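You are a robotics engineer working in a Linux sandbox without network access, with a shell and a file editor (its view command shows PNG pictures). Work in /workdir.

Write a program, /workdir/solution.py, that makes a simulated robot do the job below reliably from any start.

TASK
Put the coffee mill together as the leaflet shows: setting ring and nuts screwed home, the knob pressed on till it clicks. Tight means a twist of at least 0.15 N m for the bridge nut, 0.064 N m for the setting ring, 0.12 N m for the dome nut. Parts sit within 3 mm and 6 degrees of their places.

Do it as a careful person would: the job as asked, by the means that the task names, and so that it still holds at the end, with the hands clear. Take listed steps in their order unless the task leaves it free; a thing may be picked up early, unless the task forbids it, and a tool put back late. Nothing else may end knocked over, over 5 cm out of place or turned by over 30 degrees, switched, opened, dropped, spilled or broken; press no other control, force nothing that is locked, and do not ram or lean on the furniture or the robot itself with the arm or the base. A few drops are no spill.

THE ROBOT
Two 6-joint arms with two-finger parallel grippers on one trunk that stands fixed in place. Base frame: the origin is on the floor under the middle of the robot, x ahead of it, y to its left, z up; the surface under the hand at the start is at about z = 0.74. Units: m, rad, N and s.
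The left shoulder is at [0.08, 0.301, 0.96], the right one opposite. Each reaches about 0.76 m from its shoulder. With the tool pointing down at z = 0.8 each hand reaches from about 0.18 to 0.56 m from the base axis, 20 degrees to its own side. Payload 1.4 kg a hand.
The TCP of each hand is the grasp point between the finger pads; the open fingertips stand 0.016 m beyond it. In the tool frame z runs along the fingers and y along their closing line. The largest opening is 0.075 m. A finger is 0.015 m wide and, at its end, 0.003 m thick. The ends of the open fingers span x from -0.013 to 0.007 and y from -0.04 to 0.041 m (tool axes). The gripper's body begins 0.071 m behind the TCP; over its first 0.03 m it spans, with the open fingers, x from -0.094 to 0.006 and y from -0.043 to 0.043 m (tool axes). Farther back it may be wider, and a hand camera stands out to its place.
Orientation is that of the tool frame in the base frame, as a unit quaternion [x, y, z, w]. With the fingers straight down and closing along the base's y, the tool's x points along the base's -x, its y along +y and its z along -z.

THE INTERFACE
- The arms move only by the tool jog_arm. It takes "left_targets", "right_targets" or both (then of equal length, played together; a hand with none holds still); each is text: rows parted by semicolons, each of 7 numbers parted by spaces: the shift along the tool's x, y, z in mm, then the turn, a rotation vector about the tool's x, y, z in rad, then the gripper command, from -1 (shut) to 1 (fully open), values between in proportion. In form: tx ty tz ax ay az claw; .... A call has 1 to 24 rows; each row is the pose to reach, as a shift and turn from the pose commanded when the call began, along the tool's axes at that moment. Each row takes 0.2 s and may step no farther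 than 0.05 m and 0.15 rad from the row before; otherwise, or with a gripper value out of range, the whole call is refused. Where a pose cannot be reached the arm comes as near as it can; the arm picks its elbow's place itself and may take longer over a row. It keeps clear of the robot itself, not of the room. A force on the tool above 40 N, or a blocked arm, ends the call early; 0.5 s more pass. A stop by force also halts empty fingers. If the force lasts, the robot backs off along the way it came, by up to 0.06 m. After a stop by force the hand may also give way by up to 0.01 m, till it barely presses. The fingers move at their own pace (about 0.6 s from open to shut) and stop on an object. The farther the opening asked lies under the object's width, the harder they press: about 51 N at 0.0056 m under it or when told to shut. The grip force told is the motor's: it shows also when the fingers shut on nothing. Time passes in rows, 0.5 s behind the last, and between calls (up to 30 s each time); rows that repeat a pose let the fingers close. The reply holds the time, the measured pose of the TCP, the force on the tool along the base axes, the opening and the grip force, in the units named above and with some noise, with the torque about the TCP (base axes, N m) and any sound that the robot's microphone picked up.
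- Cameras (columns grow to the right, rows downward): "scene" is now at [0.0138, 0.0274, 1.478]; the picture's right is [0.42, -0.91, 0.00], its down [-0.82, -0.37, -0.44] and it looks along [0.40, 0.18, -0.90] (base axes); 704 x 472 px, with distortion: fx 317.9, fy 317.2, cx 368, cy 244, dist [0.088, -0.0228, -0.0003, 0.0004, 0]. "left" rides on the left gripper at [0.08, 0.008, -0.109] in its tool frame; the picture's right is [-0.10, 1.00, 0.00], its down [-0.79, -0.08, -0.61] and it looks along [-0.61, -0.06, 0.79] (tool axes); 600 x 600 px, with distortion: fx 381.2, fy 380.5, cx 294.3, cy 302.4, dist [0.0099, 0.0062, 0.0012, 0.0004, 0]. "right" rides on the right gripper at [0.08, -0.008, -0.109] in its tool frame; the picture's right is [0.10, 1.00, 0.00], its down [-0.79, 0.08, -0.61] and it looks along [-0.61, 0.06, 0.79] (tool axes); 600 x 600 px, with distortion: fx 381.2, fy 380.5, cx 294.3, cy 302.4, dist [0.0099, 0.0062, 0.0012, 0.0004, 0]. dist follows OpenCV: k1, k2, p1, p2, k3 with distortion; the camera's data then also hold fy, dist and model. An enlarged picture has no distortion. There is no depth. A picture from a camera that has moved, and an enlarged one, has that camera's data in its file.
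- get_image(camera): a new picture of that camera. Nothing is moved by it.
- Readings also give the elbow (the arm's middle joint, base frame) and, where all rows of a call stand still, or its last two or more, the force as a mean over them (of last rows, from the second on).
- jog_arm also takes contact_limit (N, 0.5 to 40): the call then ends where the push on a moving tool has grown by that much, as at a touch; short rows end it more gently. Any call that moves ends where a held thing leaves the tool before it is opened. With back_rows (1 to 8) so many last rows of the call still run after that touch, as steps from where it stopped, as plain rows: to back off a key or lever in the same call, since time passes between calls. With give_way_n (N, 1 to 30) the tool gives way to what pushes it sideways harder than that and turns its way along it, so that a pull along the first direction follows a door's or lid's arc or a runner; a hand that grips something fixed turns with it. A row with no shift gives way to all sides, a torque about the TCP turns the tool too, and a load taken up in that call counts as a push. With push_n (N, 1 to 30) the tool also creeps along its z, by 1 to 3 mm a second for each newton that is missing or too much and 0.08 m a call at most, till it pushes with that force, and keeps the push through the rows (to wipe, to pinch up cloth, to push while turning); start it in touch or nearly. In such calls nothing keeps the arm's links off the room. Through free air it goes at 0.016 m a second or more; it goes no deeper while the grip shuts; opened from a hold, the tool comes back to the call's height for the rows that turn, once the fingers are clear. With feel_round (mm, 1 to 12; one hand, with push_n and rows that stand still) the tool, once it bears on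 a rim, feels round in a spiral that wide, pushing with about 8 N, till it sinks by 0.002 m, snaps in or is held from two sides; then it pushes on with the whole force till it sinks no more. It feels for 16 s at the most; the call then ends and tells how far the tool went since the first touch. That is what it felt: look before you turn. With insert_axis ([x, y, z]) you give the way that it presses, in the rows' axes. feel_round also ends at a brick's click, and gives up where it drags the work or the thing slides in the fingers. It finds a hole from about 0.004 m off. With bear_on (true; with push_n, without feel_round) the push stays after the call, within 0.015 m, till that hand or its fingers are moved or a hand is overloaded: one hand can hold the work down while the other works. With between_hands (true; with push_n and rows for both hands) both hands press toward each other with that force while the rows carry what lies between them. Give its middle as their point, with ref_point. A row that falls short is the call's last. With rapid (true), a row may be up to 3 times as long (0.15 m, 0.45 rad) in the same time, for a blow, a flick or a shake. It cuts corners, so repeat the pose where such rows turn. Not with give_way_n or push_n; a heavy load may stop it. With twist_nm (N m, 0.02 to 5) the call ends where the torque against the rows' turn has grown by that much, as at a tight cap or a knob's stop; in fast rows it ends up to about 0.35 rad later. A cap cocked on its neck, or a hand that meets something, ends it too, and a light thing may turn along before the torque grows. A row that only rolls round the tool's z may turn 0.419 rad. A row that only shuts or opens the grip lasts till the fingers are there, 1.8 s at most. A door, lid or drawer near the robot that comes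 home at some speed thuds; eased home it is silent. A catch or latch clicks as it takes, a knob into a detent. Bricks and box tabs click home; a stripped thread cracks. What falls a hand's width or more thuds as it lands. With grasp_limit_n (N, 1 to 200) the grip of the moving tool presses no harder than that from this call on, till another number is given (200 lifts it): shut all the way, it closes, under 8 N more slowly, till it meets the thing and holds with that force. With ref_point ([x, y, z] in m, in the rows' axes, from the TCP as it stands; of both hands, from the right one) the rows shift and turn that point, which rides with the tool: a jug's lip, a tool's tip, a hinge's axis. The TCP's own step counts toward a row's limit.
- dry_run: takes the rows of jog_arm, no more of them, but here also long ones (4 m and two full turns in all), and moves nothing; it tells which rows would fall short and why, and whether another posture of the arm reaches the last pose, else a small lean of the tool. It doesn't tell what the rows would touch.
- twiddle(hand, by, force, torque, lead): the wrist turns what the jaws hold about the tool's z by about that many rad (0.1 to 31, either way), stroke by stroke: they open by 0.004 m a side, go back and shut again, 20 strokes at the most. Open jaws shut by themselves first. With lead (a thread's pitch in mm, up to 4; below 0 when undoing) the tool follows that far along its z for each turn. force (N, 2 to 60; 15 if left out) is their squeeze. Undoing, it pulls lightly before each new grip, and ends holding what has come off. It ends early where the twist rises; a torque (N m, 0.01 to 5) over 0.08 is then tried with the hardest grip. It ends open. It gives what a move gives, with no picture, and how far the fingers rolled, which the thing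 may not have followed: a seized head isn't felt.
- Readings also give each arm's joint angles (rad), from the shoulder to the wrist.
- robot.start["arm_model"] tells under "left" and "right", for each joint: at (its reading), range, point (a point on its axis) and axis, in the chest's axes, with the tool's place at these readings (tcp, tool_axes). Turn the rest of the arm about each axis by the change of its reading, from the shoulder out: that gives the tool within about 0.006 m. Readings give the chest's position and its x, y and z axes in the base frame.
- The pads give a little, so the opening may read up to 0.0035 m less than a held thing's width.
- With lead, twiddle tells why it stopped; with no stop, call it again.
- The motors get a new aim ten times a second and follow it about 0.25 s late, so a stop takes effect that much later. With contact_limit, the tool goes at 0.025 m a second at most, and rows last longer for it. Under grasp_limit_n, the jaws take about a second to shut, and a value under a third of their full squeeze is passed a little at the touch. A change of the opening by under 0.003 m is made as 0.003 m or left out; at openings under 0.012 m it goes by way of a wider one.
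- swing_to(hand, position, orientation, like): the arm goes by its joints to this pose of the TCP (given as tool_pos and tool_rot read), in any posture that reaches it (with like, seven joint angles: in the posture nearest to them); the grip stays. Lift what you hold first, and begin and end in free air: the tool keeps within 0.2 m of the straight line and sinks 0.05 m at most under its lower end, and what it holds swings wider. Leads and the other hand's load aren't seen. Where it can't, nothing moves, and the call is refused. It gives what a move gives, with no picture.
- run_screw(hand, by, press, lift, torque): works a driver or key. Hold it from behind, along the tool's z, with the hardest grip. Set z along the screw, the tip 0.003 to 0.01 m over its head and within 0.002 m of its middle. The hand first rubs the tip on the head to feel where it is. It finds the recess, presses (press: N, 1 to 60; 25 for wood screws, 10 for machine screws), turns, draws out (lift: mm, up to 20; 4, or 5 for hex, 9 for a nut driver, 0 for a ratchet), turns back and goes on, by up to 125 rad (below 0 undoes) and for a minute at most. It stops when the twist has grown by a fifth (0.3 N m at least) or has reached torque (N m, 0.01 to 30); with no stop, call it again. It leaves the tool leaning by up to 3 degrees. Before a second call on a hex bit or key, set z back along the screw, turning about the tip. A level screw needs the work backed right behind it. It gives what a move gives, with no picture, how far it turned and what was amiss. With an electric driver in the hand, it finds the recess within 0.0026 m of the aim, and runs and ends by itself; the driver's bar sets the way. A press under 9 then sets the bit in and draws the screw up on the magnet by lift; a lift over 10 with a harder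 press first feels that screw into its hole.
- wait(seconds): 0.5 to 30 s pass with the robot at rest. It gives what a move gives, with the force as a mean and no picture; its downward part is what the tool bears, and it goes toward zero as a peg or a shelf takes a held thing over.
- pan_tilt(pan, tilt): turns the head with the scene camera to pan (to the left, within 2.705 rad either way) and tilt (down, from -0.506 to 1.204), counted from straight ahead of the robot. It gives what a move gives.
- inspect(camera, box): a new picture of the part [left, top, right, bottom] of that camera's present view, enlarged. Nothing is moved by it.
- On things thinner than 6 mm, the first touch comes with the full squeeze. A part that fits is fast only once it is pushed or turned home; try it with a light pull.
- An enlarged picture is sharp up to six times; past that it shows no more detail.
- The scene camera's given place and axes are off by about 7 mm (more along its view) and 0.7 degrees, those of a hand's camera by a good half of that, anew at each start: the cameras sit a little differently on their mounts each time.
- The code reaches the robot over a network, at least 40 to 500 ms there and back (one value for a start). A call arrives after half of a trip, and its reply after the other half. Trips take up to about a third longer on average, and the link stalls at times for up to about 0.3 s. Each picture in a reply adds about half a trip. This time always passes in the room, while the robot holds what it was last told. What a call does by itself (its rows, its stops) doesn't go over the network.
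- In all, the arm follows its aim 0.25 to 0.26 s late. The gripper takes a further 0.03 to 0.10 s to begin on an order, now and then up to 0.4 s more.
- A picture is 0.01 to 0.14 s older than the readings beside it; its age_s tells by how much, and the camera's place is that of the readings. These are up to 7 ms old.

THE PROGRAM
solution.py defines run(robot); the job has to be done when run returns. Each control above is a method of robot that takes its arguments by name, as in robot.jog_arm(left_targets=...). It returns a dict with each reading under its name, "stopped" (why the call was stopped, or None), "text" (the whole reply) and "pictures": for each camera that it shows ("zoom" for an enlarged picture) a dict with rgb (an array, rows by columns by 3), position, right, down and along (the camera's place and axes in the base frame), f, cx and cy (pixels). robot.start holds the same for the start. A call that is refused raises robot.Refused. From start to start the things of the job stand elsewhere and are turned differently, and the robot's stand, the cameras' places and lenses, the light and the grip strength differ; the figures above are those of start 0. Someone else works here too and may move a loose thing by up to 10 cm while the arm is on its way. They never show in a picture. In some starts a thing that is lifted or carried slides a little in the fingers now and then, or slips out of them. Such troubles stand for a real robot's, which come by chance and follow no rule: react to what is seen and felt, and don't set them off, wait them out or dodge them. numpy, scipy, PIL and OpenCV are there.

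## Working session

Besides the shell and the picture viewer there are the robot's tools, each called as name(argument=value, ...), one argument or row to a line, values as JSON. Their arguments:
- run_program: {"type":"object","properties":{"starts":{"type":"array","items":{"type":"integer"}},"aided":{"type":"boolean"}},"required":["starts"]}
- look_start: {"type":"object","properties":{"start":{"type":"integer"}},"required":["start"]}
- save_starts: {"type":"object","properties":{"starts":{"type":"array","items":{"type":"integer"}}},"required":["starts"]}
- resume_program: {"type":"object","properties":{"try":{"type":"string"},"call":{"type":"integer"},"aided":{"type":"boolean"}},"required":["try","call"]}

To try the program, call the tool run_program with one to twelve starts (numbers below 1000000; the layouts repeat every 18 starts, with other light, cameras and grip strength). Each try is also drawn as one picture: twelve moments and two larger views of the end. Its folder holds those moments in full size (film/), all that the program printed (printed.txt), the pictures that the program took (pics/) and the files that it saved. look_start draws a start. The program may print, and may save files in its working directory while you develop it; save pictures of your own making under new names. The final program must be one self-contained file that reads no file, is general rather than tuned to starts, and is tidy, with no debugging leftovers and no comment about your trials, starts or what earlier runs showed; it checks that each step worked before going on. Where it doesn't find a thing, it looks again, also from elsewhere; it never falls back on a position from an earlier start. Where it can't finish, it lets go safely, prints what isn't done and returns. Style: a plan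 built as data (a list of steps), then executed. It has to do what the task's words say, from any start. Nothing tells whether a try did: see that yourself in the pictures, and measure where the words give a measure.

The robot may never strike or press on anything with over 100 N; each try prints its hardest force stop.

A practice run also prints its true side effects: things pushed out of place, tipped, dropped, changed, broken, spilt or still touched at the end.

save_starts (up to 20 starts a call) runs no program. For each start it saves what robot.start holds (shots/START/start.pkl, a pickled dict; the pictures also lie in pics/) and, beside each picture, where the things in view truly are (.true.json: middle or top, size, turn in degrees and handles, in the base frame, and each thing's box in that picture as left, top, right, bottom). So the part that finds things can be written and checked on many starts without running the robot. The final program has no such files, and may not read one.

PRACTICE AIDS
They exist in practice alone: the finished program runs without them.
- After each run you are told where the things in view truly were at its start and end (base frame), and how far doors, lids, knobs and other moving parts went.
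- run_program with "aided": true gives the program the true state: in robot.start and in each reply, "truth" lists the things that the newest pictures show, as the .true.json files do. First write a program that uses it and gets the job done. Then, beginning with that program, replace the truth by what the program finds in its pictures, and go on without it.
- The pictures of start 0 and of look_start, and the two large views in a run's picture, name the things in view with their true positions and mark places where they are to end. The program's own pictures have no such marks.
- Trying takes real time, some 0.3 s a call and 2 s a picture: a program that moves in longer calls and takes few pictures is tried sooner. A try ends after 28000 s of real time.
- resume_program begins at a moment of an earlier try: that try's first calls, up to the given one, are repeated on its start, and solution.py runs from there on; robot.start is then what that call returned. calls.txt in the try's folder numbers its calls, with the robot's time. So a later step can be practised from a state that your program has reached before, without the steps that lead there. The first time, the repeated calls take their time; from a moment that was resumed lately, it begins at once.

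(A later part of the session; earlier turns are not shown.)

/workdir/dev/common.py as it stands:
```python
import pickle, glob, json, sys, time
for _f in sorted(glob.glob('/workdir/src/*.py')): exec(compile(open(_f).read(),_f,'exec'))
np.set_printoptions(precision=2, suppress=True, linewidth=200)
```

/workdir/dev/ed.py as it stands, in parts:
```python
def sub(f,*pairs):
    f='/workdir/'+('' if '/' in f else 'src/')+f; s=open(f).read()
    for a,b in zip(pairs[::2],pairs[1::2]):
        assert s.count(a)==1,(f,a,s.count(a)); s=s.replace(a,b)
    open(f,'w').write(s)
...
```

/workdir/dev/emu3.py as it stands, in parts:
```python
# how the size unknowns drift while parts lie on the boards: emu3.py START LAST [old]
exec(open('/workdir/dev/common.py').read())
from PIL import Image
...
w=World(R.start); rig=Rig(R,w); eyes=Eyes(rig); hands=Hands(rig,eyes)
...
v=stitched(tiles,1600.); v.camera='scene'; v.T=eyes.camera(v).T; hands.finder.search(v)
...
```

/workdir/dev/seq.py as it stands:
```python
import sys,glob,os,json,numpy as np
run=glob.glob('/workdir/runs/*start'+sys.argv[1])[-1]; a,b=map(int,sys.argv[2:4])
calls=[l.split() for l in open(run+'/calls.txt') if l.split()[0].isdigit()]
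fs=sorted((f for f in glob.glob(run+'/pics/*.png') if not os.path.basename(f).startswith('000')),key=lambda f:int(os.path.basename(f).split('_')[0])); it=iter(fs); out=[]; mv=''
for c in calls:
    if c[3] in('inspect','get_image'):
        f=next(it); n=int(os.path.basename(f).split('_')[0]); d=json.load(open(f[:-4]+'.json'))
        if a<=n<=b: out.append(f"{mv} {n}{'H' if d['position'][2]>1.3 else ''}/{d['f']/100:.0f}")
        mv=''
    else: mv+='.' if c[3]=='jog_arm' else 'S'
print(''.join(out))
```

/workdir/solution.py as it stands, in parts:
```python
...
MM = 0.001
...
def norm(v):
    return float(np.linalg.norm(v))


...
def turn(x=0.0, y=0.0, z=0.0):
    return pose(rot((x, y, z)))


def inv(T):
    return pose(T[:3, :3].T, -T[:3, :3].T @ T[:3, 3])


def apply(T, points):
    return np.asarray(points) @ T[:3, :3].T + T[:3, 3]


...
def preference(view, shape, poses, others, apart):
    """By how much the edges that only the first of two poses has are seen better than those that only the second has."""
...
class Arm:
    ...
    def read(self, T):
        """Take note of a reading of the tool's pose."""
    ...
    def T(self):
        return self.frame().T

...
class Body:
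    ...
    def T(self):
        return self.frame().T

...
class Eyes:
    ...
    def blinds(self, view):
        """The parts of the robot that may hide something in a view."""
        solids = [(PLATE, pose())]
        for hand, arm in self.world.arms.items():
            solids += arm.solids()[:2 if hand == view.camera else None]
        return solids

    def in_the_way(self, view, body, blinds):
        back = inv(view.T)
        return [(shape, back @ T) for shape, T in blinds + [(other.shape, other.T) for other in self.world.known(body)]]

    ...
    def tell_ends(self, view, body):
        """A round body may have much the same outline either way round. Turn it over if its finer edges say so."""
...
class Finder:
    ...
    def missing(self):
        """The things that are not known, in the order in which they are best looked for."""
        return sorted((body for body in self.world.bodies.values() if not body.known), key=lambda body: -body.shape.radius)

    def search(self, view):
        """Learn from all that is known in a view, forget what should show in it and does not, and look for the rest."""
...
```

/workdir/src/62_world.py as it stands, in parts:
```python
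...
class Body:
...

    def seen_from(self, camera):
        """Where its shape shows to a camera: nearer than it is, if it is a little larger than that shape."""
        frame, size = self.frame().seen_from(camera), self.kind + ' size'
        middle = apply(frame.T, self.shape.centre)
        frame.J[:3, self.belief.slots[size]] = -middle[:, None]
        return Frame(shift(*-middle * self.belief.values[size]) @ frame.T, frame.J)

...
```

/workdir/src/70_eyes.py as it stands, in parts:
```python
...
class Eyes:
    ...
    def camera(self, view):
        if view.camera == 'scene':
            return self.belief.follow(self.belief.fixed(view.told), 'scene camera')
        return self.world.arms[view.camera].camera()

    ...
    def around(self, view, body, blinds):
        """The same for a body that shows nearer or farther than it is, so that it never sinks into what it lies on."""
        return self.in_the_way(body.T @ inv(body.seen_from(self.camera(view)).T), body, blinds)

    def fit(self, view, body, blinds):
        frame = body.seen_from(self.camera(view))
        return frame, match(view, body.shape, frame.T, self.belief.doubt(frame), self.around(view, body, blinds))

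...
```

```bash
cd /workdir && python3 - <<'EOF'
exec(open('/workdir/dev/ed.py').read())
sub('62_world.py',
'''    def seen_from(self, camera):
        """Where its shape shows to a camera: nearer than it is, if it is a little larger than that shape."""
        frame, size = self.frame().seen_from(camera), self.kind + ' size'
        middle = apply(frame.T, self.shape.centre)
''',
'''    def seen_from(self, camera, f):
        """Where its shape shows to a camera of this focal length.

        In a sharp picture that is nearer than it is, if it looks a little larger than that shape."""
        frame, size = self.frame().seen_from(camera), self.kind + ' size'
        middle = apply(frame.T, self.shape.centre)
        if norm(middle) / f > 0.3 * MM:
            return frame
''')
sub('70_eyes.py','inv(body.seen_from(self.camera(view)).T)','inv(body.seen_from(self.camera(view), view.f).T)',
'frame = body.seen_from(self.camera(view))','frame = body.seen_from(self.camera(view), view.f)')
EOF
python3 dev/emu2.py | tail -16; python3 dev/emu.py | head -12; python3 dev/build.py; python3 dev/lint.py; diff solution.py dev/solution_044.py; cat dev/mk.sh
```

```text
1101 {'bridge': 0.71, 'settin': 0.46, 'spindl': 0.51, 'lock w': 0.57} washer [0.83 3.61 6.77] ring [0.19 0.01 0.29] size [0.06] [-0.27]
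1104 {'bridge': 0.8, 'settin': 0.51, 'spindl': 0.58, 'lock w': 0.73} washer [0.23 0.2  0.47] ring [0.13 0.01 0.18] size [0.11] [-0.27]
   fit (0.73, 215, 0.11279780750143305)
1109 {'bridge': 0.81, 'spindl': 0.67, 'settin': 0.63, 'lock w': 0.69} washer [0.09 0.63 0.94] ring [0.06 0.3  0.22] size [0.11] [-0.37]
   fit (0.71, 196, 0.07096257171496764)
1113 {'bridge': 0.82, 'spindl': 0.58, 'settin': 0.6, 'lock w': 0.78} washer [0.27 0.73 0.97] ring [0.08 0.3  0.17] size [0.13] [-0.42]
   fit (0.79, 199, 0.02060663478545064)
1117 {'bridge': 0.67, 'settin': 0.54, 'spindl': 0.57, 'lock w': 0.77} washer [ 0.35 -0.18  3.27] ring [0.02 0.31 0.07] size [0.14] [-0.38]
   fit (0.76, 193, 0.04650405276375114)
--- same looks, by believed size
0 [0.73, 0.7, 0.78, 0.77, 0.81]
-1 [0.72, 0.71, 0.78, 0.72, 0.79]
-1.5 [0.72, 0.69, 0.78, 0.73, 0.79]
-2 [0.73, 0.71, 0.76, 0.77, 0.78]
-2.5 [0.7, 0.67, 0.75, 0.78, 0.78]
-3 [0.71, 0.67, 0.76, 0.8, 0.76]
(0.21498692757639395, 3.141592653589793, 53) [[-0.98  0.    0.17 -0.  ]
 [ 0.    1.    0.    0.  ]
 [-0.17  0.   -0.98  0.02]
 [ 0.    0.    0.    1.  ]]
1059 {'dome n': 0.51} far/side/up [  93.26  -60.19 -123.35] tilt [ 7. -1.] in hand [-0.95 -0.22 13.39]
1064 {'crank': 0.69, 'settin': 0.64, 'spindl': 0.59, 'dome n': 0.73} far/side/up [ 2.51 -1.56 10.28] tilt [4. 0.] in hand [-0.59 -0.2  12.79]
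1066 {'crank': 0.81, 'settin': 0.55, 'spindl': 0.45, 'dome n': 0.69} far/side/up [ 2.18 -0.62 -1.34] tilt [3. 0.] in hand [-0.57 -0.2  12.61]
1069 {'crank': 0.8, 'settin': 0.56, 'spindl': 0.55, 'dome n': 0.68} far/side/up [ 2.06 -0.6  -1.  ] tilt [2. 0.] in hand [-0.53 -0.2  12.47]
1072 {'crank': 0.81, 'settin': 0.55, 'spindl': 0.51, 'dome n': 0.72} far/side/up [ 0.81 -0.38 -0.65] tilt [2. 0.] in hand [-0.46 -0.19 12.32]
1076 {'crank': 0.8, 'settin': 0.54, 'dome n': 0.73} far/side/up [ 0.61 -0.16 -4.64] tilt [2. 0.] in hand [-0.42 -0.2  12.11]
1080 {'spindl': 0.54, 'dome n': 0.72} far/side/up [ 1.11 -0.37 -0.43] tilt [1. 0.] in hand [-0.32 -0.2  11.96]
1084 {'crank': 0.78, 'settin': 0.53, 'dome n': 0.73} far/side/up [-0.2  -0.11 -3.14] tilt [2. 0.] in hand [-0.23 -0.23 11.86]
shadow turned in stood
shadow turned in __init__
shadow about in unsettle
attrs never read set()
long lines [] lines 3104
1023,1024c1023
<         bevel = min(0.2 * MM, 0.02 * self.shape.high[2])
<         belief.put(kind + ' size', np.zeros(1), spread(bevel / self.shape.radius))
---
>         belief.put(kind + ' size', np.zeros(1), spread(0.2 * MM / self.shape.radius))
1029,1032c1028,1029
<     def seen_from(self, camera, f):
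<         """Where its shape shows to a camera of this focal length.
< 
<         In a sharp picture that is nearer than it is, if it looks a little larger than that shape."""
---
>     def seen_from(self, camera):
>         """Where its shape shows to a camera: nearer than it is, if it is a little larger than that shape."""
1035,1036d1031
<         if norm(middle) / f > 0.3 * MM:
<             return frame
1427,1429c1422,1423
<     def in_the_way(self, camera, body, blinds):
<         """What may hide a body from a camera at this pose, in that camera's frame."""
<         back = inv(camera)
---
>     def in_the_way(self, view, body, blinds):
>         back = inv(view.T)
1432,1435d1425
<     def around(self, view, body, blinds):
<         """The same for a body that shows nearer or farther than it is, so that it never sinks into what it lies on."""
<         return self.in_the_way(body.T @ inv(body.seen_from(self.camera(view), view.f).T), body, blinds)
< 
1437,1438c1427,1428
<         frame = body.seen_from(self.camera(view), view.f)
<         return frame, match(view, body.shape, frame.T, self.belief.doubt(frame), self.around(view, body, blinds))
---
>         frame = body.seen_from(self.camera(view))
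>         return frame, match(view, body.shape, frame.T, self.belief.doubt(frame), self.in_the_way(view, body, blinds))
1454c1444
<         stay, others = self.fit(view, body, blinds)[1], self.around(view, body, blinds)
---
>         stay, others = self.fit(view, body, blinds)[1], self.in_the_way(view, body, blinds)
1470c1460
<         if not good or preference(view, body.shape, (over.T, stay.T), self.around(view, body, blinds), 0.6 * MM) < 0.15:
---
>         if not good or preference(view, body.shape, (over.T, stay.T), self.in_the_way(view, body, blinds), 0.6 * MM) < 0.15:
1707c1697
<         others, axes = self.eyes.in_the_way(view.T, body, self.blinds), twice(view.T[:3, :3].T)
---
>         others, axes = self.eyes.in_the_way(view, body, self.blinds), twice(view.T[:3, :3].T)
2089,2090c2079
<                 others = self.eyes.in_the_way(view.T, body, blinds)
<                 body.known = share_shown(view, body.shape, inv(view.T) @ body.T, others) < 0.8
---
>                 body.known = share_shown(view, body.shape, inv(view.T) @ body.T, self.eyes.in_the_way(view, body, blinds)) < 0.8
2202c2191
<                                         eyes.in_the_way(view.T, case, eyes.blinds(view)), 2 * MM))
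---
>                                         eyes.in_the_way(view, case, eyes.blinds(view)), 2 * MM))
#!/bin/bash
# mk.sh layouts... : mock them on two cores
cd /workdir; printf '%s\n' "$@" | xargs -P2 -I{} sh -c 'python3 dev/mock.py cks/L{}.pkl 2>&1 | tail -3' | sed -u 's/no way to bring the [a-z 12]* to its place/NOWAY/g; s/ | drawer | ring/ | burr/; s/ | dome | drawer//'
```

```bash
cd /workdir && cat dev/emu3.py > /tmp/e.py && cat >> /tmp/e.py <<'EOF'
hands.finder.search(v)
print('missing',[b.name for b in hands.finder.missing()])
for k in ('bush','dome nut','knob'): eyes.tell_ends(v,w[k]); print(k,w[k].T[2,2])
c=w['case']; print(preference(v,c.shape,[inv(v.T)@c.T@turn(z=h) for h in (0,np.pi)],eyes.in_the_way(v.T,c,eyes.blinds(v)),2*MM))
EOF
python3 /tmp/e.py 1014 60; cp solution.py dev/solution_045.py; rm -rf dev/src_045; cp -r src dev/src_045; python3 -c "
import ast;ast.parse(open('solution.py').read());print('ok')"; df -h /workdir | tail -1
```

```text
['lock washer', 'dome nut', 'knob', 'setting ring', 'thrust washer', 'bush', 'crank', 'right board']
52 lock w +0.0/0.3 thrust +0.0/0.3 dome n +0.0/1.7 bridge +0.0/1.9 bush +0.0/1.6 knob +0.0/1.0 settin +0.0/1.0
missing ['leaflet', 'right board', 'drawer', 'crank', 'spindle', 'knob', 'setting ring', 'thrust washer', 'bush']
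ok
/dev/vda        252G   14G   69G  17% /Traceback (most recent call last):
  File "/tmp/e.py", line 45, in <module>
    for k in ('bush','dome nut','knob'): eyes.tell_ends(v,w[k]); print(k,w[k].T[2,2])
                                         ~~~~~~~~~~~~~~^^^^^^^^
  File "/workdir/src/70_eyes.py", line 101, in tell_ends
    stay = self.fit(view, body, blinds)[1]
           ~~~~~~~~^^^^^^^^^^^^^^^^^^^^
  File "/workdir/src/70_eyes.py", line 72, in fit
    frame = body.seen_from(self.camera(view), view.f)
  File "/workdir/src/62_world.py", line 24, in seen_from
    frame, size = self.frame().seen_from(camera), self.kind + ' size'
                  ~~~~~~~~~~^^
  File "/workdir/src/62_world.py", line 18, in frame
    return self.belief.follow(self.parent.frame() if self.parent else self.belief.fixed(pose()), self.name)
           ~~~~~~~~~~~~~~~~~~^^^^^^^^^^^^^^^^^^^^^^^^^^^^^^^^^^^^^^^^^^^^^^^^^^^^^^^^^^^^^^^^^^^^^^^^^^^^^^
  File "/workdir/src/50_belief.py", line 73, in follow
    frame = parent @ self.values[name]
                     ~~~~~~~~~~~^^^^^^
KeyError: 'bush'
```

```bash
cd /workdir && python3 dev/seq.py 1014 0 100; ls runs/044_start1014/pics | head -70 | grep png | tr '\n' ' '; python3 /tmp/e.py 1021 60; sed -i "s#/workdir/src/#/workdir/dev/src_044/#" /dev/null; sed "s#/workdir/src/#/workdir/dev/src_044/#" dev/common.py > /tmp/common44.py; sed "s#/workdir/dev/common.py#/tmp/common44.py#" dev/emu3.py > /tmp/e44.py; python3 /tmp/e44.py 1014 60
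```

```text
 1/8 2/8S.S.S 10H/3 11H/17 12H/16 13H/16 14H/16 15H/16 16H/16 17H/16 18H/16 19H/16 20H/16 21H/16 22H/16 24H/16 25H/16 26H/16 27H/16 28H/16 29H/16 30H/16 31H/16S.. 37/4 38/7S..S. 47/4 48/8S. 52/4 53/7. 55/7. 57/7.. 61/6.. 65/6S. 69/4.... 75/4 76/7S... 84/4 85/7. 87/7. 90/6. 92/6... 97/6
000_left.png 000_right.png 000_scene.png 001_zoom.png 002_zoom.png 010_scene.png 011_zoom.png 012_zoom.png 013_zoom.png 014_zoom.png 015_zoom.png 016_zoom.png 017_zoom.png 018_zoom.png 019_zoom.png 020_zoom.png 021_zoom.png 022_zoom.png 024_zoom.png 025_zoom.png 026_zoom.png 027_zoom.png 028_zoom.png 029_zoom.png 030_zoom.png 031_zoom.png 037_right.png 038_zoom.png 047_left.png 048_zoom.png 052_left.png 053_zoom.png 055_zoom.png 057_zoom.png 061_zoom.png []
51 lock w +0.0/0.3 thrust +0.0/0.3 dome n +0.0/1.7 bridge +0.0/1.9 bush +0.0/1.6 knob +0.0/1.0 settin +0.0/1.0
missing ['leaflet', 'bridge', 'ring burr']
bush 0.9995681850425939
dome nut 0.11930048723717801
knob 0.21824704547575646
-0.41081233047857524
['lock washer', 'dome nut', 'knob', 'setting ring', 'thrust washer', 'bush', 'crank', 'right board']
52 lock w +0.0/1.7 thrust +0.0/1.4 dome n +0.0/1.7 bridge +0.0/1.9 bush +0.0/1.6 knob +0.0/1.0 settin +0.0/1.1sed: couldn't edit /dev/null: not a regular file
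```

run_program(
  starts=[1024,1025,1026,1027,1028,1029,1030,1031,1032,1033,1034,1035],
)

```text
start 1024: the program ran to its end; ended at 2341 s after 1384 calls; force stops 0; side effects: none; picture: runs/047_start1024/film.png
truly, at the start (base frame, m): mill case middle [0.345, 0.068, 0.804], turned -127.0 degrees; grounds drawer middle [0.412, 0.408, 0.772], turned -90.0 degrees; ring burr middle [0.498, 0.28, 0.758], turned -64.0 degrees; burr spindle middle [0.227, 0.335, 0.802], turned 110.0 degrees; mill funnel middle [0.262, 0.455, 0.768], turned -50.0 degrees; bearing bridge middle [0.278, 0.278, 0.763], turned -90.0 degrees; spindle bush middle [0.491, -0.146, 0.757], turned 2.0 degrees; thrust washer middle [0.447, -0.186, 0.76], turned -90.0 degrees; lock washer middle [0.359, -0.108, 0.76], turned -90.0 degrees; mill crank middle [0.359, -0.226, 0.772], turned -90.0 degrees; bridge nut middle [0.501, 0.51, 0.745], turned 65.0 degrees; bridge nut middle [0.362, 0.316, 0.755], turned 53.0 degrees; setting ring middle [0.481, -0.274, 0.754], turned 4.0 degrees; dome nut middle [0.482, -0.339, 0.758], turned 0.0 degrees; crank knob middle [0.536, -0.176, 0.752], turned 115.0 degrees; crank parts board middle [0.355, -0.2, 0.752], turned -90.0 degrees
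truly, at the end (base frame, m): mill case middle [0.337, 0.081, 0.804], turned 120.0 degrees; grounds drawer middle [0.358, 0.093, 0.772], turned 121.0 degrees; ring burr middle [0.337, 0.082, 0.811], turned 19.0 degrees; burr spindle middle [0.337, 0.081, 0.845], turned -153.0 degrees; mill funnel middle [0.337, 0.082, 0.83], turned 23.0 degrees; bearing bridge middle [0.337, 0.081, 0.852], turned -60.0 degrees; spindle bush middle [0.337, 0.081, 0.857], turned 20.0 degrees; thrust washer middle [0.337, 0.081, 0.866], turned -51.0 degrees; lock washer middle [0.337, 0.08, 0.877], turned -1.0 degrees; mill crank middle [0.317, 0.115, 0.892], turned 121.0 degrees; bridge nut middle [0.311, 0.125, 0.862], turned -8.0 degrees; bridge nut middle [0.363, 0.037, 0.862], turned -129.0 degrees; setting ring middle [0.337, 0.081, 0.871], turned 72.0 degrees; dome nut middle [0.337, 0.081, 0.897], turned -60.0 degrees; crank knob middle [0.295, 0.151, 0.906], turned 41.0 degrees
The bridge nut 1 is tight, with 0.33 N m.
The bridge nut 2 is tight, with 0.40 N m.
The setting ring is tight, with 0.20 N m.
The dome nut is tight, with 0.32 N m.
The mill is put together.

start 1025: the program ran to its end; ended at 1900 s after 1402 calls; force stops 0; side effects: none; picture: runs/047_start1025/film.png
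truly, at the start (base frame, m): mill case middle [0.348, 0.205, 0.804], turned -102.0 degrees; grounds drawer middle [0.431, 0.599, 0.771], turned 10.0 degrees; ring burr middle [0.445, 0.402, 0.759], turned 31.0 degrees; burr spindle middle [0.232, 0.316, 0.802], turned 146.0 degrees; bearing bridge middle [0.289, 0.388, 0.763], turned -90.0 degrees; spindle bush middle [0.439, -0.045, 0.757], turned 85.0 degrees; thrust washer middle [0.447, -0.086, 0.76], turned -90.0 degrees; lock washer middle [0.359, -0.008, 0.76], turned -90.0 degrees; mill crank middle [0.359, -0.125, 0.772], turned -90.0 degrees; bridge nut middle [0.23, 0.461, 0.755], turned -15.0 degrees; bridge nut middle [0.333, 0.499, 0.755], turned -64.0 degrees; setting ring middle [0.555, -0.155, 0.744], turned 67.0 degrees; dome nut middle [0.238, 0.056, 0.748], turned 156.0 degrees; crank knob middle [0.479, -0.169, 0.763], turned 66.0 degrees; burr parts board middle [0.355, 0.45, 0.749], turned -90.0 degrees; crank parts board middle [0.355, -0.1, 0.752], turned -90.0 degrees
truly, at the end (base frame, m): mill case middle [0.348, 0.156, 0.804], turned 120.0 degrees; grounds drawer middle [0.368, 0.168, 0.772], turned 120.0 degrees; ring burr middle [0.347, 0.156, 0.811], turned -13.0 degrees; burr spindle middle [0.347, 0.156, 0.845], turned 117.0 degrees; mill funnel middle [0.348, 0.156, 0.83], turned -12.0 degrees; bearing bridge middle [0.348, 0.156, 0.852], turned 120.0 degrees; spindle bush middle [0.348, 0.156, 0.857], turned 113.0 degrees; thrust washer middle [0.348, 0.156, 0.866], turned -32.0 degrees; lock washer middle [0.347, 0.157, 0.877], turned 173.0 degrees; mill crank middle [0.327, 0.19, 0.892], turned 121.0 degrees; bridge nut middle [0.322, 0.2, 0.862], turned -83.0 degrees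; bridge nut middle [0.373, 0.112, 0.862], turned -4.0 degrees; setting ring middle [0.347, 0.156, 0.871], turned 110.0 degrees; dome nut middle [0.347, 0.156, 0.897], turned 34.0 degrees; crank knob middle [0.305, 0.227, 0.906], turned 126.0 degrees; burr parts board middle [0.355, 0.45, 0.749], turned -90.0 degrees
The bridge nut 1 is tight, with 0.30 N m.
The bridge nut 2 is tight, with 0.28 N m.
The setting ring is tight, with 0.26 N m.
The dome nut is tight, with 0.25 N m.
The mill is put together.

start 1026: the program ran to its end; ended at 2122 s after 1299 calls; force stops 0; side effects: none; picture: runs/047_start1026/film.png
truly, at the start (base frame, m): mill case middle [0.363, 0.273, 0.804], turned 85.0 degrees; grounds drawer middle [0.424, 0.607, 0.772], turned 177.0 degrees; ring burr middle [0.523, 0.431, 0.756], turned 78.0 degrees; burr spindle middle [0.409, 0.471, 0.802], turned 88.0 degrees; mill funnel middle [0.291, 0.626, 0.768], turned -31.0 degrees; bearing bridge middle [0.3, 0.466, 0.763], turned -96.0 degrees; spindle bush middle [0.545, 0.053, 0.748], turned 114.0 degrees; thrust washer middle [0.444, -0.07, 0.76], turned -95.0 degrees; lock washer middle [0.363, 0.015, 0.76], turned -95.0 degrees; mill crank middle [0.354, -0.103, 0.772], turned -95.0 degrees; bridge nut middle [0.231, 0.529, 0.755], turned 63.0 degrees; bridge nut middle [0.237, 0.395, 0.755], turned 159.0 degrees; setting ring middle [0.499, -0.041, 0.754], turned -84.0 degrees; dome nut middle [0.192, -0.048, 0.748], turned -31.0 degrees; crank knob middle [0.311, -0.018, 0.762], turned 139.0 degrees; crank parts board middle [0.352, -0.077, 0.752], turned -95.0 degrees
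truly, at the end (base frame, m): mill case middle [0.347, 0.169, 0.804], turned 104.0 degrees; grounds drawer middle [0.369, 0.174, 0.772], turned 104.0 degrees; ring burr middle [0.347, 0.169, 0.811], turned -141.0 degrees; burr spindle middle [0.347, 0.168, 0.845], turned -80.0 degrees; mill funnel middle [0.346, 0.169, 0.83], turned -178.0 degrees; bearing bridge middle [0.347, 0.168, 0.852], turned 103.0 degrees; spindle bush middle [0.347, 0.168, 0.857], turned 107.0 degrees; thrust washer middle [0.347, 0.168, 0.866], turned 90.0 degrees; lock washer middle [0.347, 0.168, 0.877], turned 0.0 degrees; mill crank middle [0.338, 0.207, 0.892], turned 104.0 degrees; bridge nut middle [0.36, 0.119, 0.862], turned 127.0 degrees; bridge nut middle [0.335, 0.218, 0.862], turned -61.0 degrees; setting ring middle [0.347, 0.168, 0.871], turned 101.0 degrees; dome nut middle [0.347, 0.168, 0.897], turned -114.0 degrees; crank knob middle [0.327, 0.248, 0.906], turned -64.0 degrees; burr parts board middle [0.372, 0.521, 0.749], turned -96.0 degrees
The bridge nut 1 is tight, with 0.29 N m.
The bridge nut 2 is tight, with 0.33 N m.
The setting ring is tight, with 0.34 N m.
The dome nut is tight, with 0.26 N m.
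The mill is put together.

start 1027: the program ran to its end; ended at 2086 s after 1515 calls; force stops 0; side effects: none; picture: runs/047_start1027/film.png
truly, at the start (base frame, m): mill case middle [0.369, 0.24, 0.804], turned -130.0 degrees; grounds drawer middle [0.409, 0.624, 0.772], turned -45.0 degrees; ring burr middle [0.526, 0.393, 0.755], turned 30.0 degrees; burr spindle middle [0.39, 0.445, 0.802], turned -79.0 degrees; bearing bridge middle [0.293, 0.436, 0.763], turned -89.0 degrees; spindle bush middle [0.532, 0.053, 0.748], turned 38.0 degrees; thrust washer middle [0.44, -0.021, 0.76], turned -89.0 degrees; lock washer middle [0.351, 0.056, 0.76], turned -89.0 degrees; mill crank middle [0.352, -0.062, 0.772], turned -89.0 degrees; bridge nut middle [0.441, 0.377, 0.755], turned 120.0 degrees; setting ring middle [0.538, -0.095, 0.744], turned 95.0 degrees; dome nut middle [0.385, 0.067, 0.758], turned -173.0 degrees; crank knob middle [0.281, -0.069, 0.763], turned -107.0 degrees; burr parts board middle [0.358, 0.5, 0.749], turned -89.0 degrees; crank parts board middle [0.348, -0.036, 0.752], turned -89.0 degrees; mill leaflet middle [0.705, 0.13, 0.873], turned -82.0 degrees
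truly, at the end (base frame, m): mill case middle [0.328, 0.207, 0.804], turned 120.0 degrees; grounds drawer middle [0.347, 0.218, 0.772], turned 120.0 degrees; ring burr middle [0.328, 0.207, 0.811], turned 165.0 degrees; burr spindle middle [0.328, 0.207, 0.845], turned -64.0 degrees; mill funnel middle [0.327, 0.207, 0.83], turned -174.0 degrees; bearing bridge middle [0.328, 0.207, 0.852], turned 120.0 degrees; spindle bush middle [0.328, 0.207, 0.857], turned -4.0 degrees; lock washer middle [0.328, 0.207, 0.877], turned 119.0 degrees; mill crank middle [0.308, 0.241, 0.892], turned 120.0 degrees; bridge nut middle [0.302, 0.251, 0.862], turned 10.0 degrees; bridge nut middle [0.354, 0.163, 0.862], turned 5.0 degrees; setting ring middle [0.328, 0.207, 0.871], turned -157.0 degrees; dome nut middle [0.328, 0.207, 0.897], turned -56.0 degrees; crank knob middle [0.287, 0.278, 0.906], turned -85.0 degrees; burr parts board middle [0.358, 0.5, 0.749], turned -89.0 degrees
The bridge nut 1 is tight, with 0.44 N m.
The bridge nut 2 is tight, with 0.32 N m.
The setting ring is tight, with 0.20 N m.
The dome nut is tight, with 0.22 N m.
The mill is put together.

start 1028: the program ran to its end; ended at 2327 s after 1344 calls; force stops 0; side effects: none; picture: runs/047_start1028/film.png
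truly, at the start (base frame, m): mill case middle [0.319, 0.157, 0.804], turned 70.0 degrees; grounds drawer middle [0.496, 0.599, 0.771], turned 2.0 degrees; burr spindle middle [0.482, 0.5, 0.802], turned -20.0 degrees; mill funnel middle [0.523, 0.29, 0.763], turned 126.0 degrees; bearing bridge middle [0.349, 0.381, 0.763], turned -86.0 degrees; spindle bush middle [0.525, -0.003, 0.757], turned -163.0 degrees; thrust washer middle [0.505, -0.086, 0.76], turned -89.0 degrees; lock washer middle [0.416, -0.01, 0.76], turned -89.0 degrees; mill crank middle [0.418, -0.127, 0.772], turned -89.0 degrees; bridge nut middle [0.284, 0.29, 0.75], turned 114.0 degrees; bridge nut middle [0.257, 0.375, 0.75], turned -173.0 degrees; setting ring middle [0.467, -0.144, 0.754], turned 96.0 degrees; dome nut middle [0.422, 0.047, 0.748], turned -130.0 degrees; crank knob middle [0.344, -0.167, 0.763], turned 32.0 degrees; burr parts board middle [0.411, 0.448, 0.749], turned -86.0 degrees; crank parts board middle [0.414, -0.102, 0.752], turned -89.0 degrees
truly, at the end (base frame, m): mill case middle [0.339, 0.154, 0.804], turned 91.0 degrees; grounds drawer middle [0.363, 0.155, 0.772], turned 91.0 degrees; ring burr middle [0.339, 0.154, 0.811], turned 89.0 degrees; burr spindle middle [0.339, 0.154, 0.845], turned -3.0 degrees; mill funnel middle [0.34, 0.153, 0.83], turned 156.0 degrees; bearing bridge middle [0.34, 0.154, 0.852], turned -89.0 degrees; spindle bush middle [0.339, 0.154, 0.857], turned 72.0 degrees; thrust washer middle [0.34, 0.154, 0.866], turned -159.0 degrees; lock washer middle [0.339, 0.153, 0.877], turned -147.0 degrees; mill crank middle [0.338, 0.193, 0.892], turned 91.0 degrees; bridge nut middle [0.34, 0.103, 0.862], turned -107.0 degrees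; bridge nut middle [0.338, 0.205, 0.862], turned 50.0 degrees; setting ring middle [0.339, 0.154, 0.871], turned -64.0 degrees; dome nut middle [0.339, 0.154, 0.897], turned -132.0 degrees; crank knob middle [0.338, 0.236, 0.906], turned 95.0 degrees
Trying again, as the left arm was stopped on its way.
The bridge nut 1 is tight, with 0.30 N m.
The bridge nut 2 is tight, with 0.43 N m.
The setting ring is tight, with 0.18 N m.
The dome nut is tight, with 0.23 N m.
The mill is put together.

start 1029: the program ran to its end; ended at 2442 s after 1393 calls; force stops 0; side effects: none; picture: runs/047_start1029/film.png
truly, at the start (base frame, m): mill case middle [0.362, 0.096, 0.804], turned -84.0 degrees; grounds drawer middle [0.43, 0.395, 0.772], turned -94.0 degrees; ring burr middle [0.446, 0.297, 0.759], turned -78.0 degrees; burr spindle middle [0.377, 0.269, 0.802], turned -108.0 degrees; mill funnel middle [0.278, 0.413, 0.768], turned -94.0 degrees; bearing bridge middle [0.286, 0.274, 0.763], turned -94.0 degrees; spindle bush middle [0.494, -0.133, 0.757], turned 25.0 degrees; thrust washer middle [0.447, -0.186, 0.76], turned -90.0 degrees; lock washer middle [0.359, -0.108, 0.76], turned -90.0 degrees; mill crank middle [0.359, -0.226, 0.772], turned -90.0 degrees; bridge nut middle [0.212, 0.175, 0.745], turned -21.0 degrees; setting ring middle [0.553, -0.252, 0.744], turned 69.0 degrees; dome nut middle [0.222, -0.197, 0.758], turned 149.0 degrees; crank knob middle [0.267, -0.24, 0.767], turned -90.0 degrees; crank parts board middle [0.355, -0.2, 0.752], turned -90.0 degrees; burr parts board middle [0.357, 0.332, 0.749], turned -94.0 degrees
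truly, at the end (base frame, m): mill case middle [0.344, 0.091, 0.804], turned 118.0 degrees; grounds drawer middle [0.364, 0.101, 0.772], turned 118.0 degrees; ring burr middle [0.344, 0.091, 0.811], turned 143.0 degrees; burr spindle middle [0.344, 0.091, 0.845], turned 25.0 degrees; mill funnel middle [0.345, 0.091, 0.83], turned -14.0 degrees; bearing bridge middle [0.344, 0.091, 0.852], turned 118.0 degrees; spindle bush middle [0.344, 0.091, 0.857], turned 45.0 degrees; lock washer middle [0.344, 0.09, 0.877], turned 147.0 degrees; mill crank middle [0.325, 0.125, 0.892], turned 119.0 degrees; bridge nut middle [0.369, 0.046, 0.862], turned -71.0 degrees; bridge nut middle [0.32, 0.136, 0.862], turned -80.0 degrees; setting ring middle [0.344, 0.091, 0.871], turned 108.0 degrees; dome nut middle [0.344, 0.091, 0.897], turned 70.0 degrees; crank knob middle [0.305, 0.163, 0.906], turned -173.0 degrees
Trying again, as the left arm was stopped on its way.
Trying again, as no way to bring the bridge nut 1 to its place.
The bridge nut 1 is tight, with 0.30 N m.
Trying again, as the bridge nut 2 is not between the fingers.
The bridge nut 2 is tight, with 0.40 N m.
The setting ring is tight, with 0.23 N m.
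The dome nut is tight, with 0.22 N m.
The mill is put together.

start 1030: the program ran to its end; ended at 2015 s after 1388 calls; force stops 0; side effects: none; picture: runs/047_start1030/film.png
truly, at the start (base frame, m): mill case middle [0.274, 0.141, 0.804], turned -73.0 degrees; grounds drawer middle [0.47, 0.542, 0.77], turned 107.0 degrees; ring burr middle [0.485, 0.324, 0.759], turned -121.0 degrees; burr spindle middle [0.447, 0.261, 0.802], turned 154.0 degrees; mill funnel middle [0.241, 0.499, 0.768], turned -35.0 degrees; bearing bridge middle [0.297, 0.33, 0.763], turned -93.0 degrees; spindle bush middle [0.526, -0.059, 0.75], turned 88.0 degrees; thrust washer middle [0.447, -0.136, 0.76], turned -90.0 degrees; lock washer middle [0.359, -0.058, 0.76], turned -90.0 degrees; mill crank middle [0.359, -0.175, 0.772], turned -90.0 degrees; bridge nut middle [0.376, 0.366, 0.755], turned -48.0 degrees; bridge nut middle [0.197, 0.289, 0.745], turned 82.0 degrees; setting ring middle [0.308, -0.193, 0.754], turned -119.0 degrees; dome nut middle [0.241, -0.217, 0.758], turned 26.0 degrees; crank knob middle [0.574, -0.139, 0.752], turned 167.0 degrees; crank parts board middle [0.355, -0.15, 0.752], turned -90.0 degrees
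truly, at the end (base frame, m): mill case middle [0.334, 0.136, 0.804], turned 105.0 degrees; grounds drawer middle [0.357, 0.142, 0.772], turned 105.0 degrees; ring burr middle [0.334, 0.136, 0.811], turned 82.0 degrees; burr spindle middle [0.334, 0.136, 0.845], turned -168.0 degrees; mill funnel middle [0.333, 0.136, 0.83], turned -155.0 degrees; bearing bridge middle [0.334, 0.136, 0.852], turned 104.0 degrees; spindle bush middle [0.334, 0.136, 0.857], turned 89.0 degrees; thrust washer middle [0.334, 0.135, 0.866], turned -42.0 degrees; lock washer middle [0.333, 0.136, 0.877], turned -114.0 degrees; mill crank middle [0.324, 0.174, 0.892], turned 104.0 degrees; bridge nut middle [0.321, 0.185, 0.862], turned -79.0 degrees; bridge nut middle [0.347, 0.087, 0.862], turned -57.0 degrees; setting ring middle [0.334, 0.136, 0.871], turned 69.0 degrees; dome nut middle [0.334, 0.136, 0.897], turned 98.0 degrees; crank knob middle [0.313, 0.215, 0.906], turned 64.0 degrees
The bridge nut 1 is tight, with 0.30 N m.
The bridge nut 2 is tight, with 0.41 N m.
The setting ring is tight, with 0.33 N m.
The dome nut is tight, with 0.26 N m.
The mill is put together.

start 1031: the program ran to its end; ended at 2241 s after 1226 calls; force stops 0; side effects: none; picture: runs/047_start1031/film.png
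truly, at the start (base frame, m): mill case middle [0.411, 0.076, 0.804], turned 166.0 degrees; grounds drawer middle [0.498, 0.481, 0.772], turned 1.0 degrees; ring burr middle [0.54, 0.295, 0.759], turned 37.0 degrees; burr spindle middle [0.483, 0.193, 0.792], turned 44.0 degrees; mill funnel middle [0.347, 0.512, 0.763], turned -173.0 degrees; bearing bridge middle [0.339, 0.288, 0.763], turned -90.0 degrees; spindle bush middle [0.586, -0.122, 0.748], turned 103.0 degrees; thrust washer middle [0.497, -0.186, 0.76], turned -90.0 degrees; lock washer middle [0.409, -0.108, 0.76], turned -90.0 degrees; mill crank middle [0.409, -0.226, 0.772], turned -90.0 degrees; bridge nut middle [0.24, 0.326, 0.745], turned 169.0 degrees; bridge nut middle [0.279, 0.34, 0.755], turned 88.0 degrees; setting ring middle [0.497, -0.27, 0.754], turned -90.0 degrees; dome nut middle [0.243, -0.276, 0.748], turned -119.0 degrees; crank knob middle [0.603, -0.19, 0.753], turned -45.0 degrees; crank parts board middle [0.405, -0.2, 0.752], turned -90.0 degrees
truly, at the end (base frame, m): mill case middle [0.337, 0.103, 0.804], turned 90.0 degrees; grounds drawer middle [0.36, 0.103, 0.772], turned 90.0 degrees; ring burr middle [0.337, 0.103, 0.811], turned -177.0 degrees; burr spindle middle [0.337, 0.103, 0.845], turned -2.0 degrees; mill funnel middle [0.337, 0.102, 0.83], turned 80.0 degrees; bearing bridge middle [0.338, 0.103, 0.852], turned 90.0 degrees; spindle bush middle [0.337, 0.103, 0.857], turned 53.0 degrees; lock washer middle [0.337, 0.102, 0.877], turned -160.0 degrees; mill crank middle [0.337, 0.142, 0.892], turned 91.0 degrees; bridge nut middle [0.337, 0.052, 0.862], turned -4.0 degrees; bridge nut middle [0.337, 0.154, 0.862], turned -13.0 degrees; setting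 ring middle [0.337, 0.103, 0.871], turned -145.0 degrees; dome nut middle [0.337, 0.103, 0.897], turned -133.0 degrees; crank knob middle [0.336, 0.185, 0.906], turned 75.0 degrees
The bridge nut 1 is tight, with 0.28 N m.
The bridge nut 2 is tight, with 0.31 N m.
The setting ring is tight, with 0.21 N m.
The dome nut is tight, with 0.23 N m.
The mill is put together.

start 1032: the program ran to its end; ended at 2224 s after 1572 calls; force stops 0; side effects: none; picture: runs/047_start1032/film.png
truly, at the start (base frame, m): mill case middle [0.435, 0.115, 0.804], turned -113.0 degrees; grounds drawer middle [0.483, 0.479, 0.772], turned -77.0 degrees; ring burr middle [0.551, 0.309, 0.759], turned 17.0 degrees; burr spindle middle [0.35, 0.611, 0.748], turned 4.0 degrees; mill funnel middle [0.262, 0.538, 0.764], turned -168.0 degrees; bearing bridge middle [0.339, 0.338, 0.763], turned -90.0 degrees; spindle bush middle [0.491, -0.073, 0.757], turned -24.0 degrees; thrust washer middle [0.497, -0.136, 0.76], turned -90.0 degrees; lock washer middle [0.409, -0.058, 0.76], turned -90.0 degrees; mill crank middle [0.409, -0.176, 0.772], turned -90.0 degrees; bridge nut middle [0.233, 0.307, 0.745], turned -103.0 degrees; bridge nut middle [0.369, 0.448, 0.755], turned -69.0 degrees; setting ring middle [0.464, -0.205, 0.754], turned -170.0 degrees; dome nut middle [0.278, -0.248, 0.758], turned -156.0 degrees; crank knob middle [0.597, -0.157, 0.752], turned -61.0 degrees; burr parts board middle [0.405, 0.4, 0.749], turned -90.0 degrees
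truly, at the end (base frame, m): mill case middle [0.348, 0.116, 0.804], turned 120.0 degrees; grounds drawer middle [0.368, 0.128, 0.772], turned 120.0 degrees; ring burr middle [0.348, 0.116, 0.811], turned 154.0 degrees; burr spindle middle [0.348, 0.116, 0.845], turned 27.0 degrees; mill funnel middle [0.349, 0.116, 0.83], turned 18.0 degrees; bearing bridge middle [0.348, 0.117, 0.852], turned -61.0 degrees; spindle bush middle [0.348, 0.117, 0.857], turned 112.0 degrees; thrust washer middle [0.348, 0.117, 0.866], turned -55.0 degrees; lock washer middle [0.347, 0.116, 0.877], turned -25.0 degrees; mill crank middle [0.328, 0.151, 0.892], turned 120.0 degrees; bridge nut middle [0.373, 0.072, 0.862], turned 108.0 degrees; bridge nut middle [0.323, 0.161, 0.862], turned 140.0 degrees; setting ring middle [0.348, 0.116, 0.871], turned 74.0 degrees; dome nut middle [0.348, 0.116, 0.897], turned -158.0 degrees; crank knob middle [0.306, 0.187, 0.906], turned -11.0 degrees
The bridge nut 1 is tight, with 0.35 N m.
The bridge nut 2 is tight, with 0.30 N m.
The setting ring is tight, with 0.25 N m.
The dome nut is tight, with 0.20 N m.
The mill is put together.

start 1033: the program ran to its end; ended at 2566 s after 1558 calls; force stops 0; side effects: none; picture: runs/047_start1033/film.png
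truly, at the start (base frame, m): mill case middle [0.39, 0.01, 0.804], turned -103.0 degrees; grounds drawer middle [0.443, 0.42, 0.772], turned 54.0 degrees; ring burr middle [0.536, 0.238, 0.759], turned 145.0 degrees; burr spindle middle [0.396, 0.241, 0.802], turned -97.0 degrees; mill funnel middle [0.271, 0.39, 0.768], turned -22.0 degrees; bearing bridge middle [0.348, 0.202, 0.763], turned -79.0 degrees; thrust washer middle [0.497, -0.236, 0.76], turned -90.0 degrees; lock washer middle [0.409, -0.158, 0.76], turned -90.0 degrees; mill crank middle [0.409, -0.276, 0.772], turned -90.0 degrees; bridge nut middle [0.279, 0.147, 0.755], turned 92.0 degrees; bridge nut middle [0.536, 0.151, 0.75], turned -85.0 degrees; setting ring middle [0.461, -0.317, 0.754], turned -117.0 degrees; dome nut middle [0.265, -0.2, 0.758], turned -76.0 degrees; crank knob middle [0.318, -0.202, 0.762], turned 47.0 degrees; burr parts board middle [0.402, 0.275, 0.749], turned -79.0 degrees; crank parts board middle [0.405, -0.25, 0.752], turned -90.0 degrees
truly, at the end (base frame, m): mill case middle [0.328, 0.038, 0.804], turned 105.0 degrees; grounds drawer middle [0.35, 0.043, 0.772], turned 105.0 degrees; ring burr middle [0.328, 0.039, 0.811], turned -17.0 degrees; burr spindle middle [0.328, 0.038, 0.845], turned 101.0 degrees; mill funnel middle [0.328, 0.039, 0.83], turned 16.0 degrees; bearing bridge middle [0.328, 0.038, 0.852], turned 104.0 degrees; spindle bush middle [0.328, 0.038, 0.857], turned -33.0 degrees; thrust washer middle [0.328, 0.038, 0.866], turned 171.0 degrees; lock washer middle [0.328, 0.038, 0.877], turned -146.0 degrees; mill crank middle [0.318, 0.076, 0.892], turned 104.0 degrees; bridge nut middle [0.341, -0.011, 0.862], turned -142.0 degrees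; bridge nut middle [0.315, 0.088, 0.862], turned 159.0 degrees; setting ring middle [0.328, 0.038, 0.871], turned -53.0 degrees; dome nut middle [0.328, 0.038, 0.897], turned -163.0 degrees; crank knob middle [0.308, 0.118, 0.906], turned -18.0 degrees
Trying again, as the bridge has slipped out of the fingers.
The bridge nut 1 is tight, with 0.42 N m.
The bridge nut 2 is tight, with 0.32 N m.
Trying again, as the setting ring is not where it was.
Trying again, as the right arm was stopped on its way.
The setting ring is tight, with 0.27 N m.
The dome nut is tight, with 0.22 N m.
The mill is put together.

start 1034: the program ran to its end; ended at 2275 s after 1527 calls; force stops 0; side effects: none; picture: runs/047_start1034/film.png
truly, at the start (base frame, m): mill case middle [0.344, 0.054, 0.804], turned -13.0 degrees; grounds drawer middle [0.403, 0.461, 0.769], turned 161.0 degrees; ring burr middle [0.533, 0.213, 0.749], turned 178.0 degrees; burr spindle middle [0.359, 0.292, 0.758], turned -136.0 degrees; mill funnel middle [0.245, 0.391, 0.768], turned 34.0 degrees; bearing bridge middle [0.294, 0.242, 0.763], turned -91.0 degrees; spindle bush middle [0.504, -0.169, 0.757], turned 170.0 degrees; thrust washer middle [0.447, -0.236, 0.76], turned -90.0 degrees; lock washer middle [0.359, -0.158, 0.76], turned -90.0 degrees; mill crank middle [0.359, -0.276, 0.772], turned -90.0 degrees; bridge nut middle [0.243, 0.175, 0.755], turned -36.0 degrees; bridge nut middle [0.427, 0.196, 0.755], turned 107.0 degrees; setting ring middle [0.526, -0.227, 0.744], turned -28.0 degrees; dome nut middle [0.285, -0.433, 0.749], turned 172.0 degrees; crank knob middle [0.422, -0.306, 0.763], turned 56.0 degrees; burr parts board middle [0.361, 0.303,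 0.749], turned -91.0 degrees
truly, at the end (base frame, m): mill case middle [0.347, 0.068, 0.804], turned 105.0 degrees; grounds drawer middle [0.369, 0.074, 0.772], turned 105.0 degrees; ring burr middle [0.346, 0.069, 0.811], turned 120.0 degrees; burr spindle middle [0.346, 0.068, 0.845], turned 12.0 degrees; mill funnel middle [0.346, 0.069, 0.83], turned 114.0 degrees; bearing bridge middle [0.347, 0.069, 0.852], turned -75.0 degrees; spindle bush middle [0.346, 0.069, 0.857], turned -11.0 degrees; thrust washer middle [0.347, 0.068, 0.866], turned 176.0 degrees; lock washer middle [0.346, 0.069, 0.877], turned 109.0 degrees; mill crank middle [0.336, 0.107, 0.892], turned 105.0 degrees; bridge nut middle [0.36, 0.019, 0.862], turned 81.0 degrees; bridge nut middle [0.333, 0.117, 0.862], turned 9.0 degrees; setting ring middle [0.346, 0.068, 0.871], turned 149.0 degrees; dome nut middle [0.346, 0.068, 0.897], turned 138.0 degrees; crank knob middle [0.325, 0.148, 0.906], turned 114.0 degrees
Trying again, as the ring burr cannot be put there as it is held.
The bridge nut 1 is tight, with 0.37 N m.
The bridge nut 2 is tight, with 0.34 N m.
The setting ring is tight, with 0.35 N m.
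Trying again, as the crank has slipped out of the fingers.
The dome nut is tight, with 0.24 N m.
The mill is put together.

start 1035: the program ran to its end; ended at 2131 s after 1485 calls; force stops 0; side effects: none; picture: runs/047_start1035/film.png
truly, at the start (base frame, m): mill case middle [0.426, 0.083, 0.804], turned 133.0 degrees; grounds drawer middle [0.546, 0.515, 0.769], turned -122.0 degrees; ring burr middle [0.582, 0.335, 0.759], turned 108.0 degrees; burr spindle middle [0.523, 0.324, 0.802], turned -10.0 degrees; mill funnel middle [0.368, 0.499, 0.766], turned 71.0 degrees; bearing bridge middle [0.389, 0.288, 0.763], turned -90.0 degrees; spindle bush middle [0.637, -0.31, 0.748], turned -67.0 degrees; thrust washer middle [0.547, -0.186, 0.76], turned -90.0 degrees; lock washer middle [0.459, -0.108, 0.76], turned -90.0 degrees; mill crank middle [0.459, -0.225, 0.772], turned -90.0 degrees; bridge nut middle [0.289, 0.241, 0.745], turned 62.0 degrees; bridge nut middle [0.534, 0.223, 0.755], turned -23.0 degrees; setting ring middle [0.65, -0.201, 0.744], turned -93.0 degrees; dome nut middle [0.336, -0.172, 0.758], turned -122.0 degrees; crank knob middle [0.411, -0.25, 0.763], turned 62.0 degrees; burr parts board middle [0.455, 0.35, 0.749], turned -90.0 degrees
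truly, at the end (base frame, m): mill case middle [0.34, 0.094, 0.804], turned 104.0 degrees; grounds drawer middle [0.362, 0.1, 0.772], turned 104.0 degrees; ring burr middle [0.339, 0.094, 0.811], turned 109.0 degrees; burr spindle middle [0.34, 0.094, 0.845], turned 101.0 degrees; mill funnel middle [0.339, 0.094, 0.83], turned -5.0 degrees; bearing bridge middle [0.34, 0.094, 0.852], turned -76.0 degrees; spindle bush middle [0.34, 0.094, 0.857], turned 43.0 degrees; lock washer middle [0.339, 0.094, 0.877], turned 64.0 degrees; mill crank middle [0.33, 0.132, 0.892], turned 104.0 degrees; bridge nut middle [0.352, 0.045, 0.862], turned -50.0 degrees; bridge nut middle [0.327, 0.144, 0.862], turned -52.0 degrees; setting ring middle [0.34, 0.094, 0.871], turned 168.0 degrees; dome nut middle [0.34, 0.094, 0.897], turned -51.0 degrees; crank knob middle [0.32, 0.174, 0.906], turned -8.0 degrees
Trying again, as the ring burr cannot be put there as it is held.
Trying again, as the bush is not where it was.
The bridge nut 1 is tight, with 0.30 N m.
The bridge nut 2 is tight, with 0.33 N m.
The setting ring is tight, with 0.24 N m.
The dome nut is tight, with 0.23 N m.
The mill is put together.
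```

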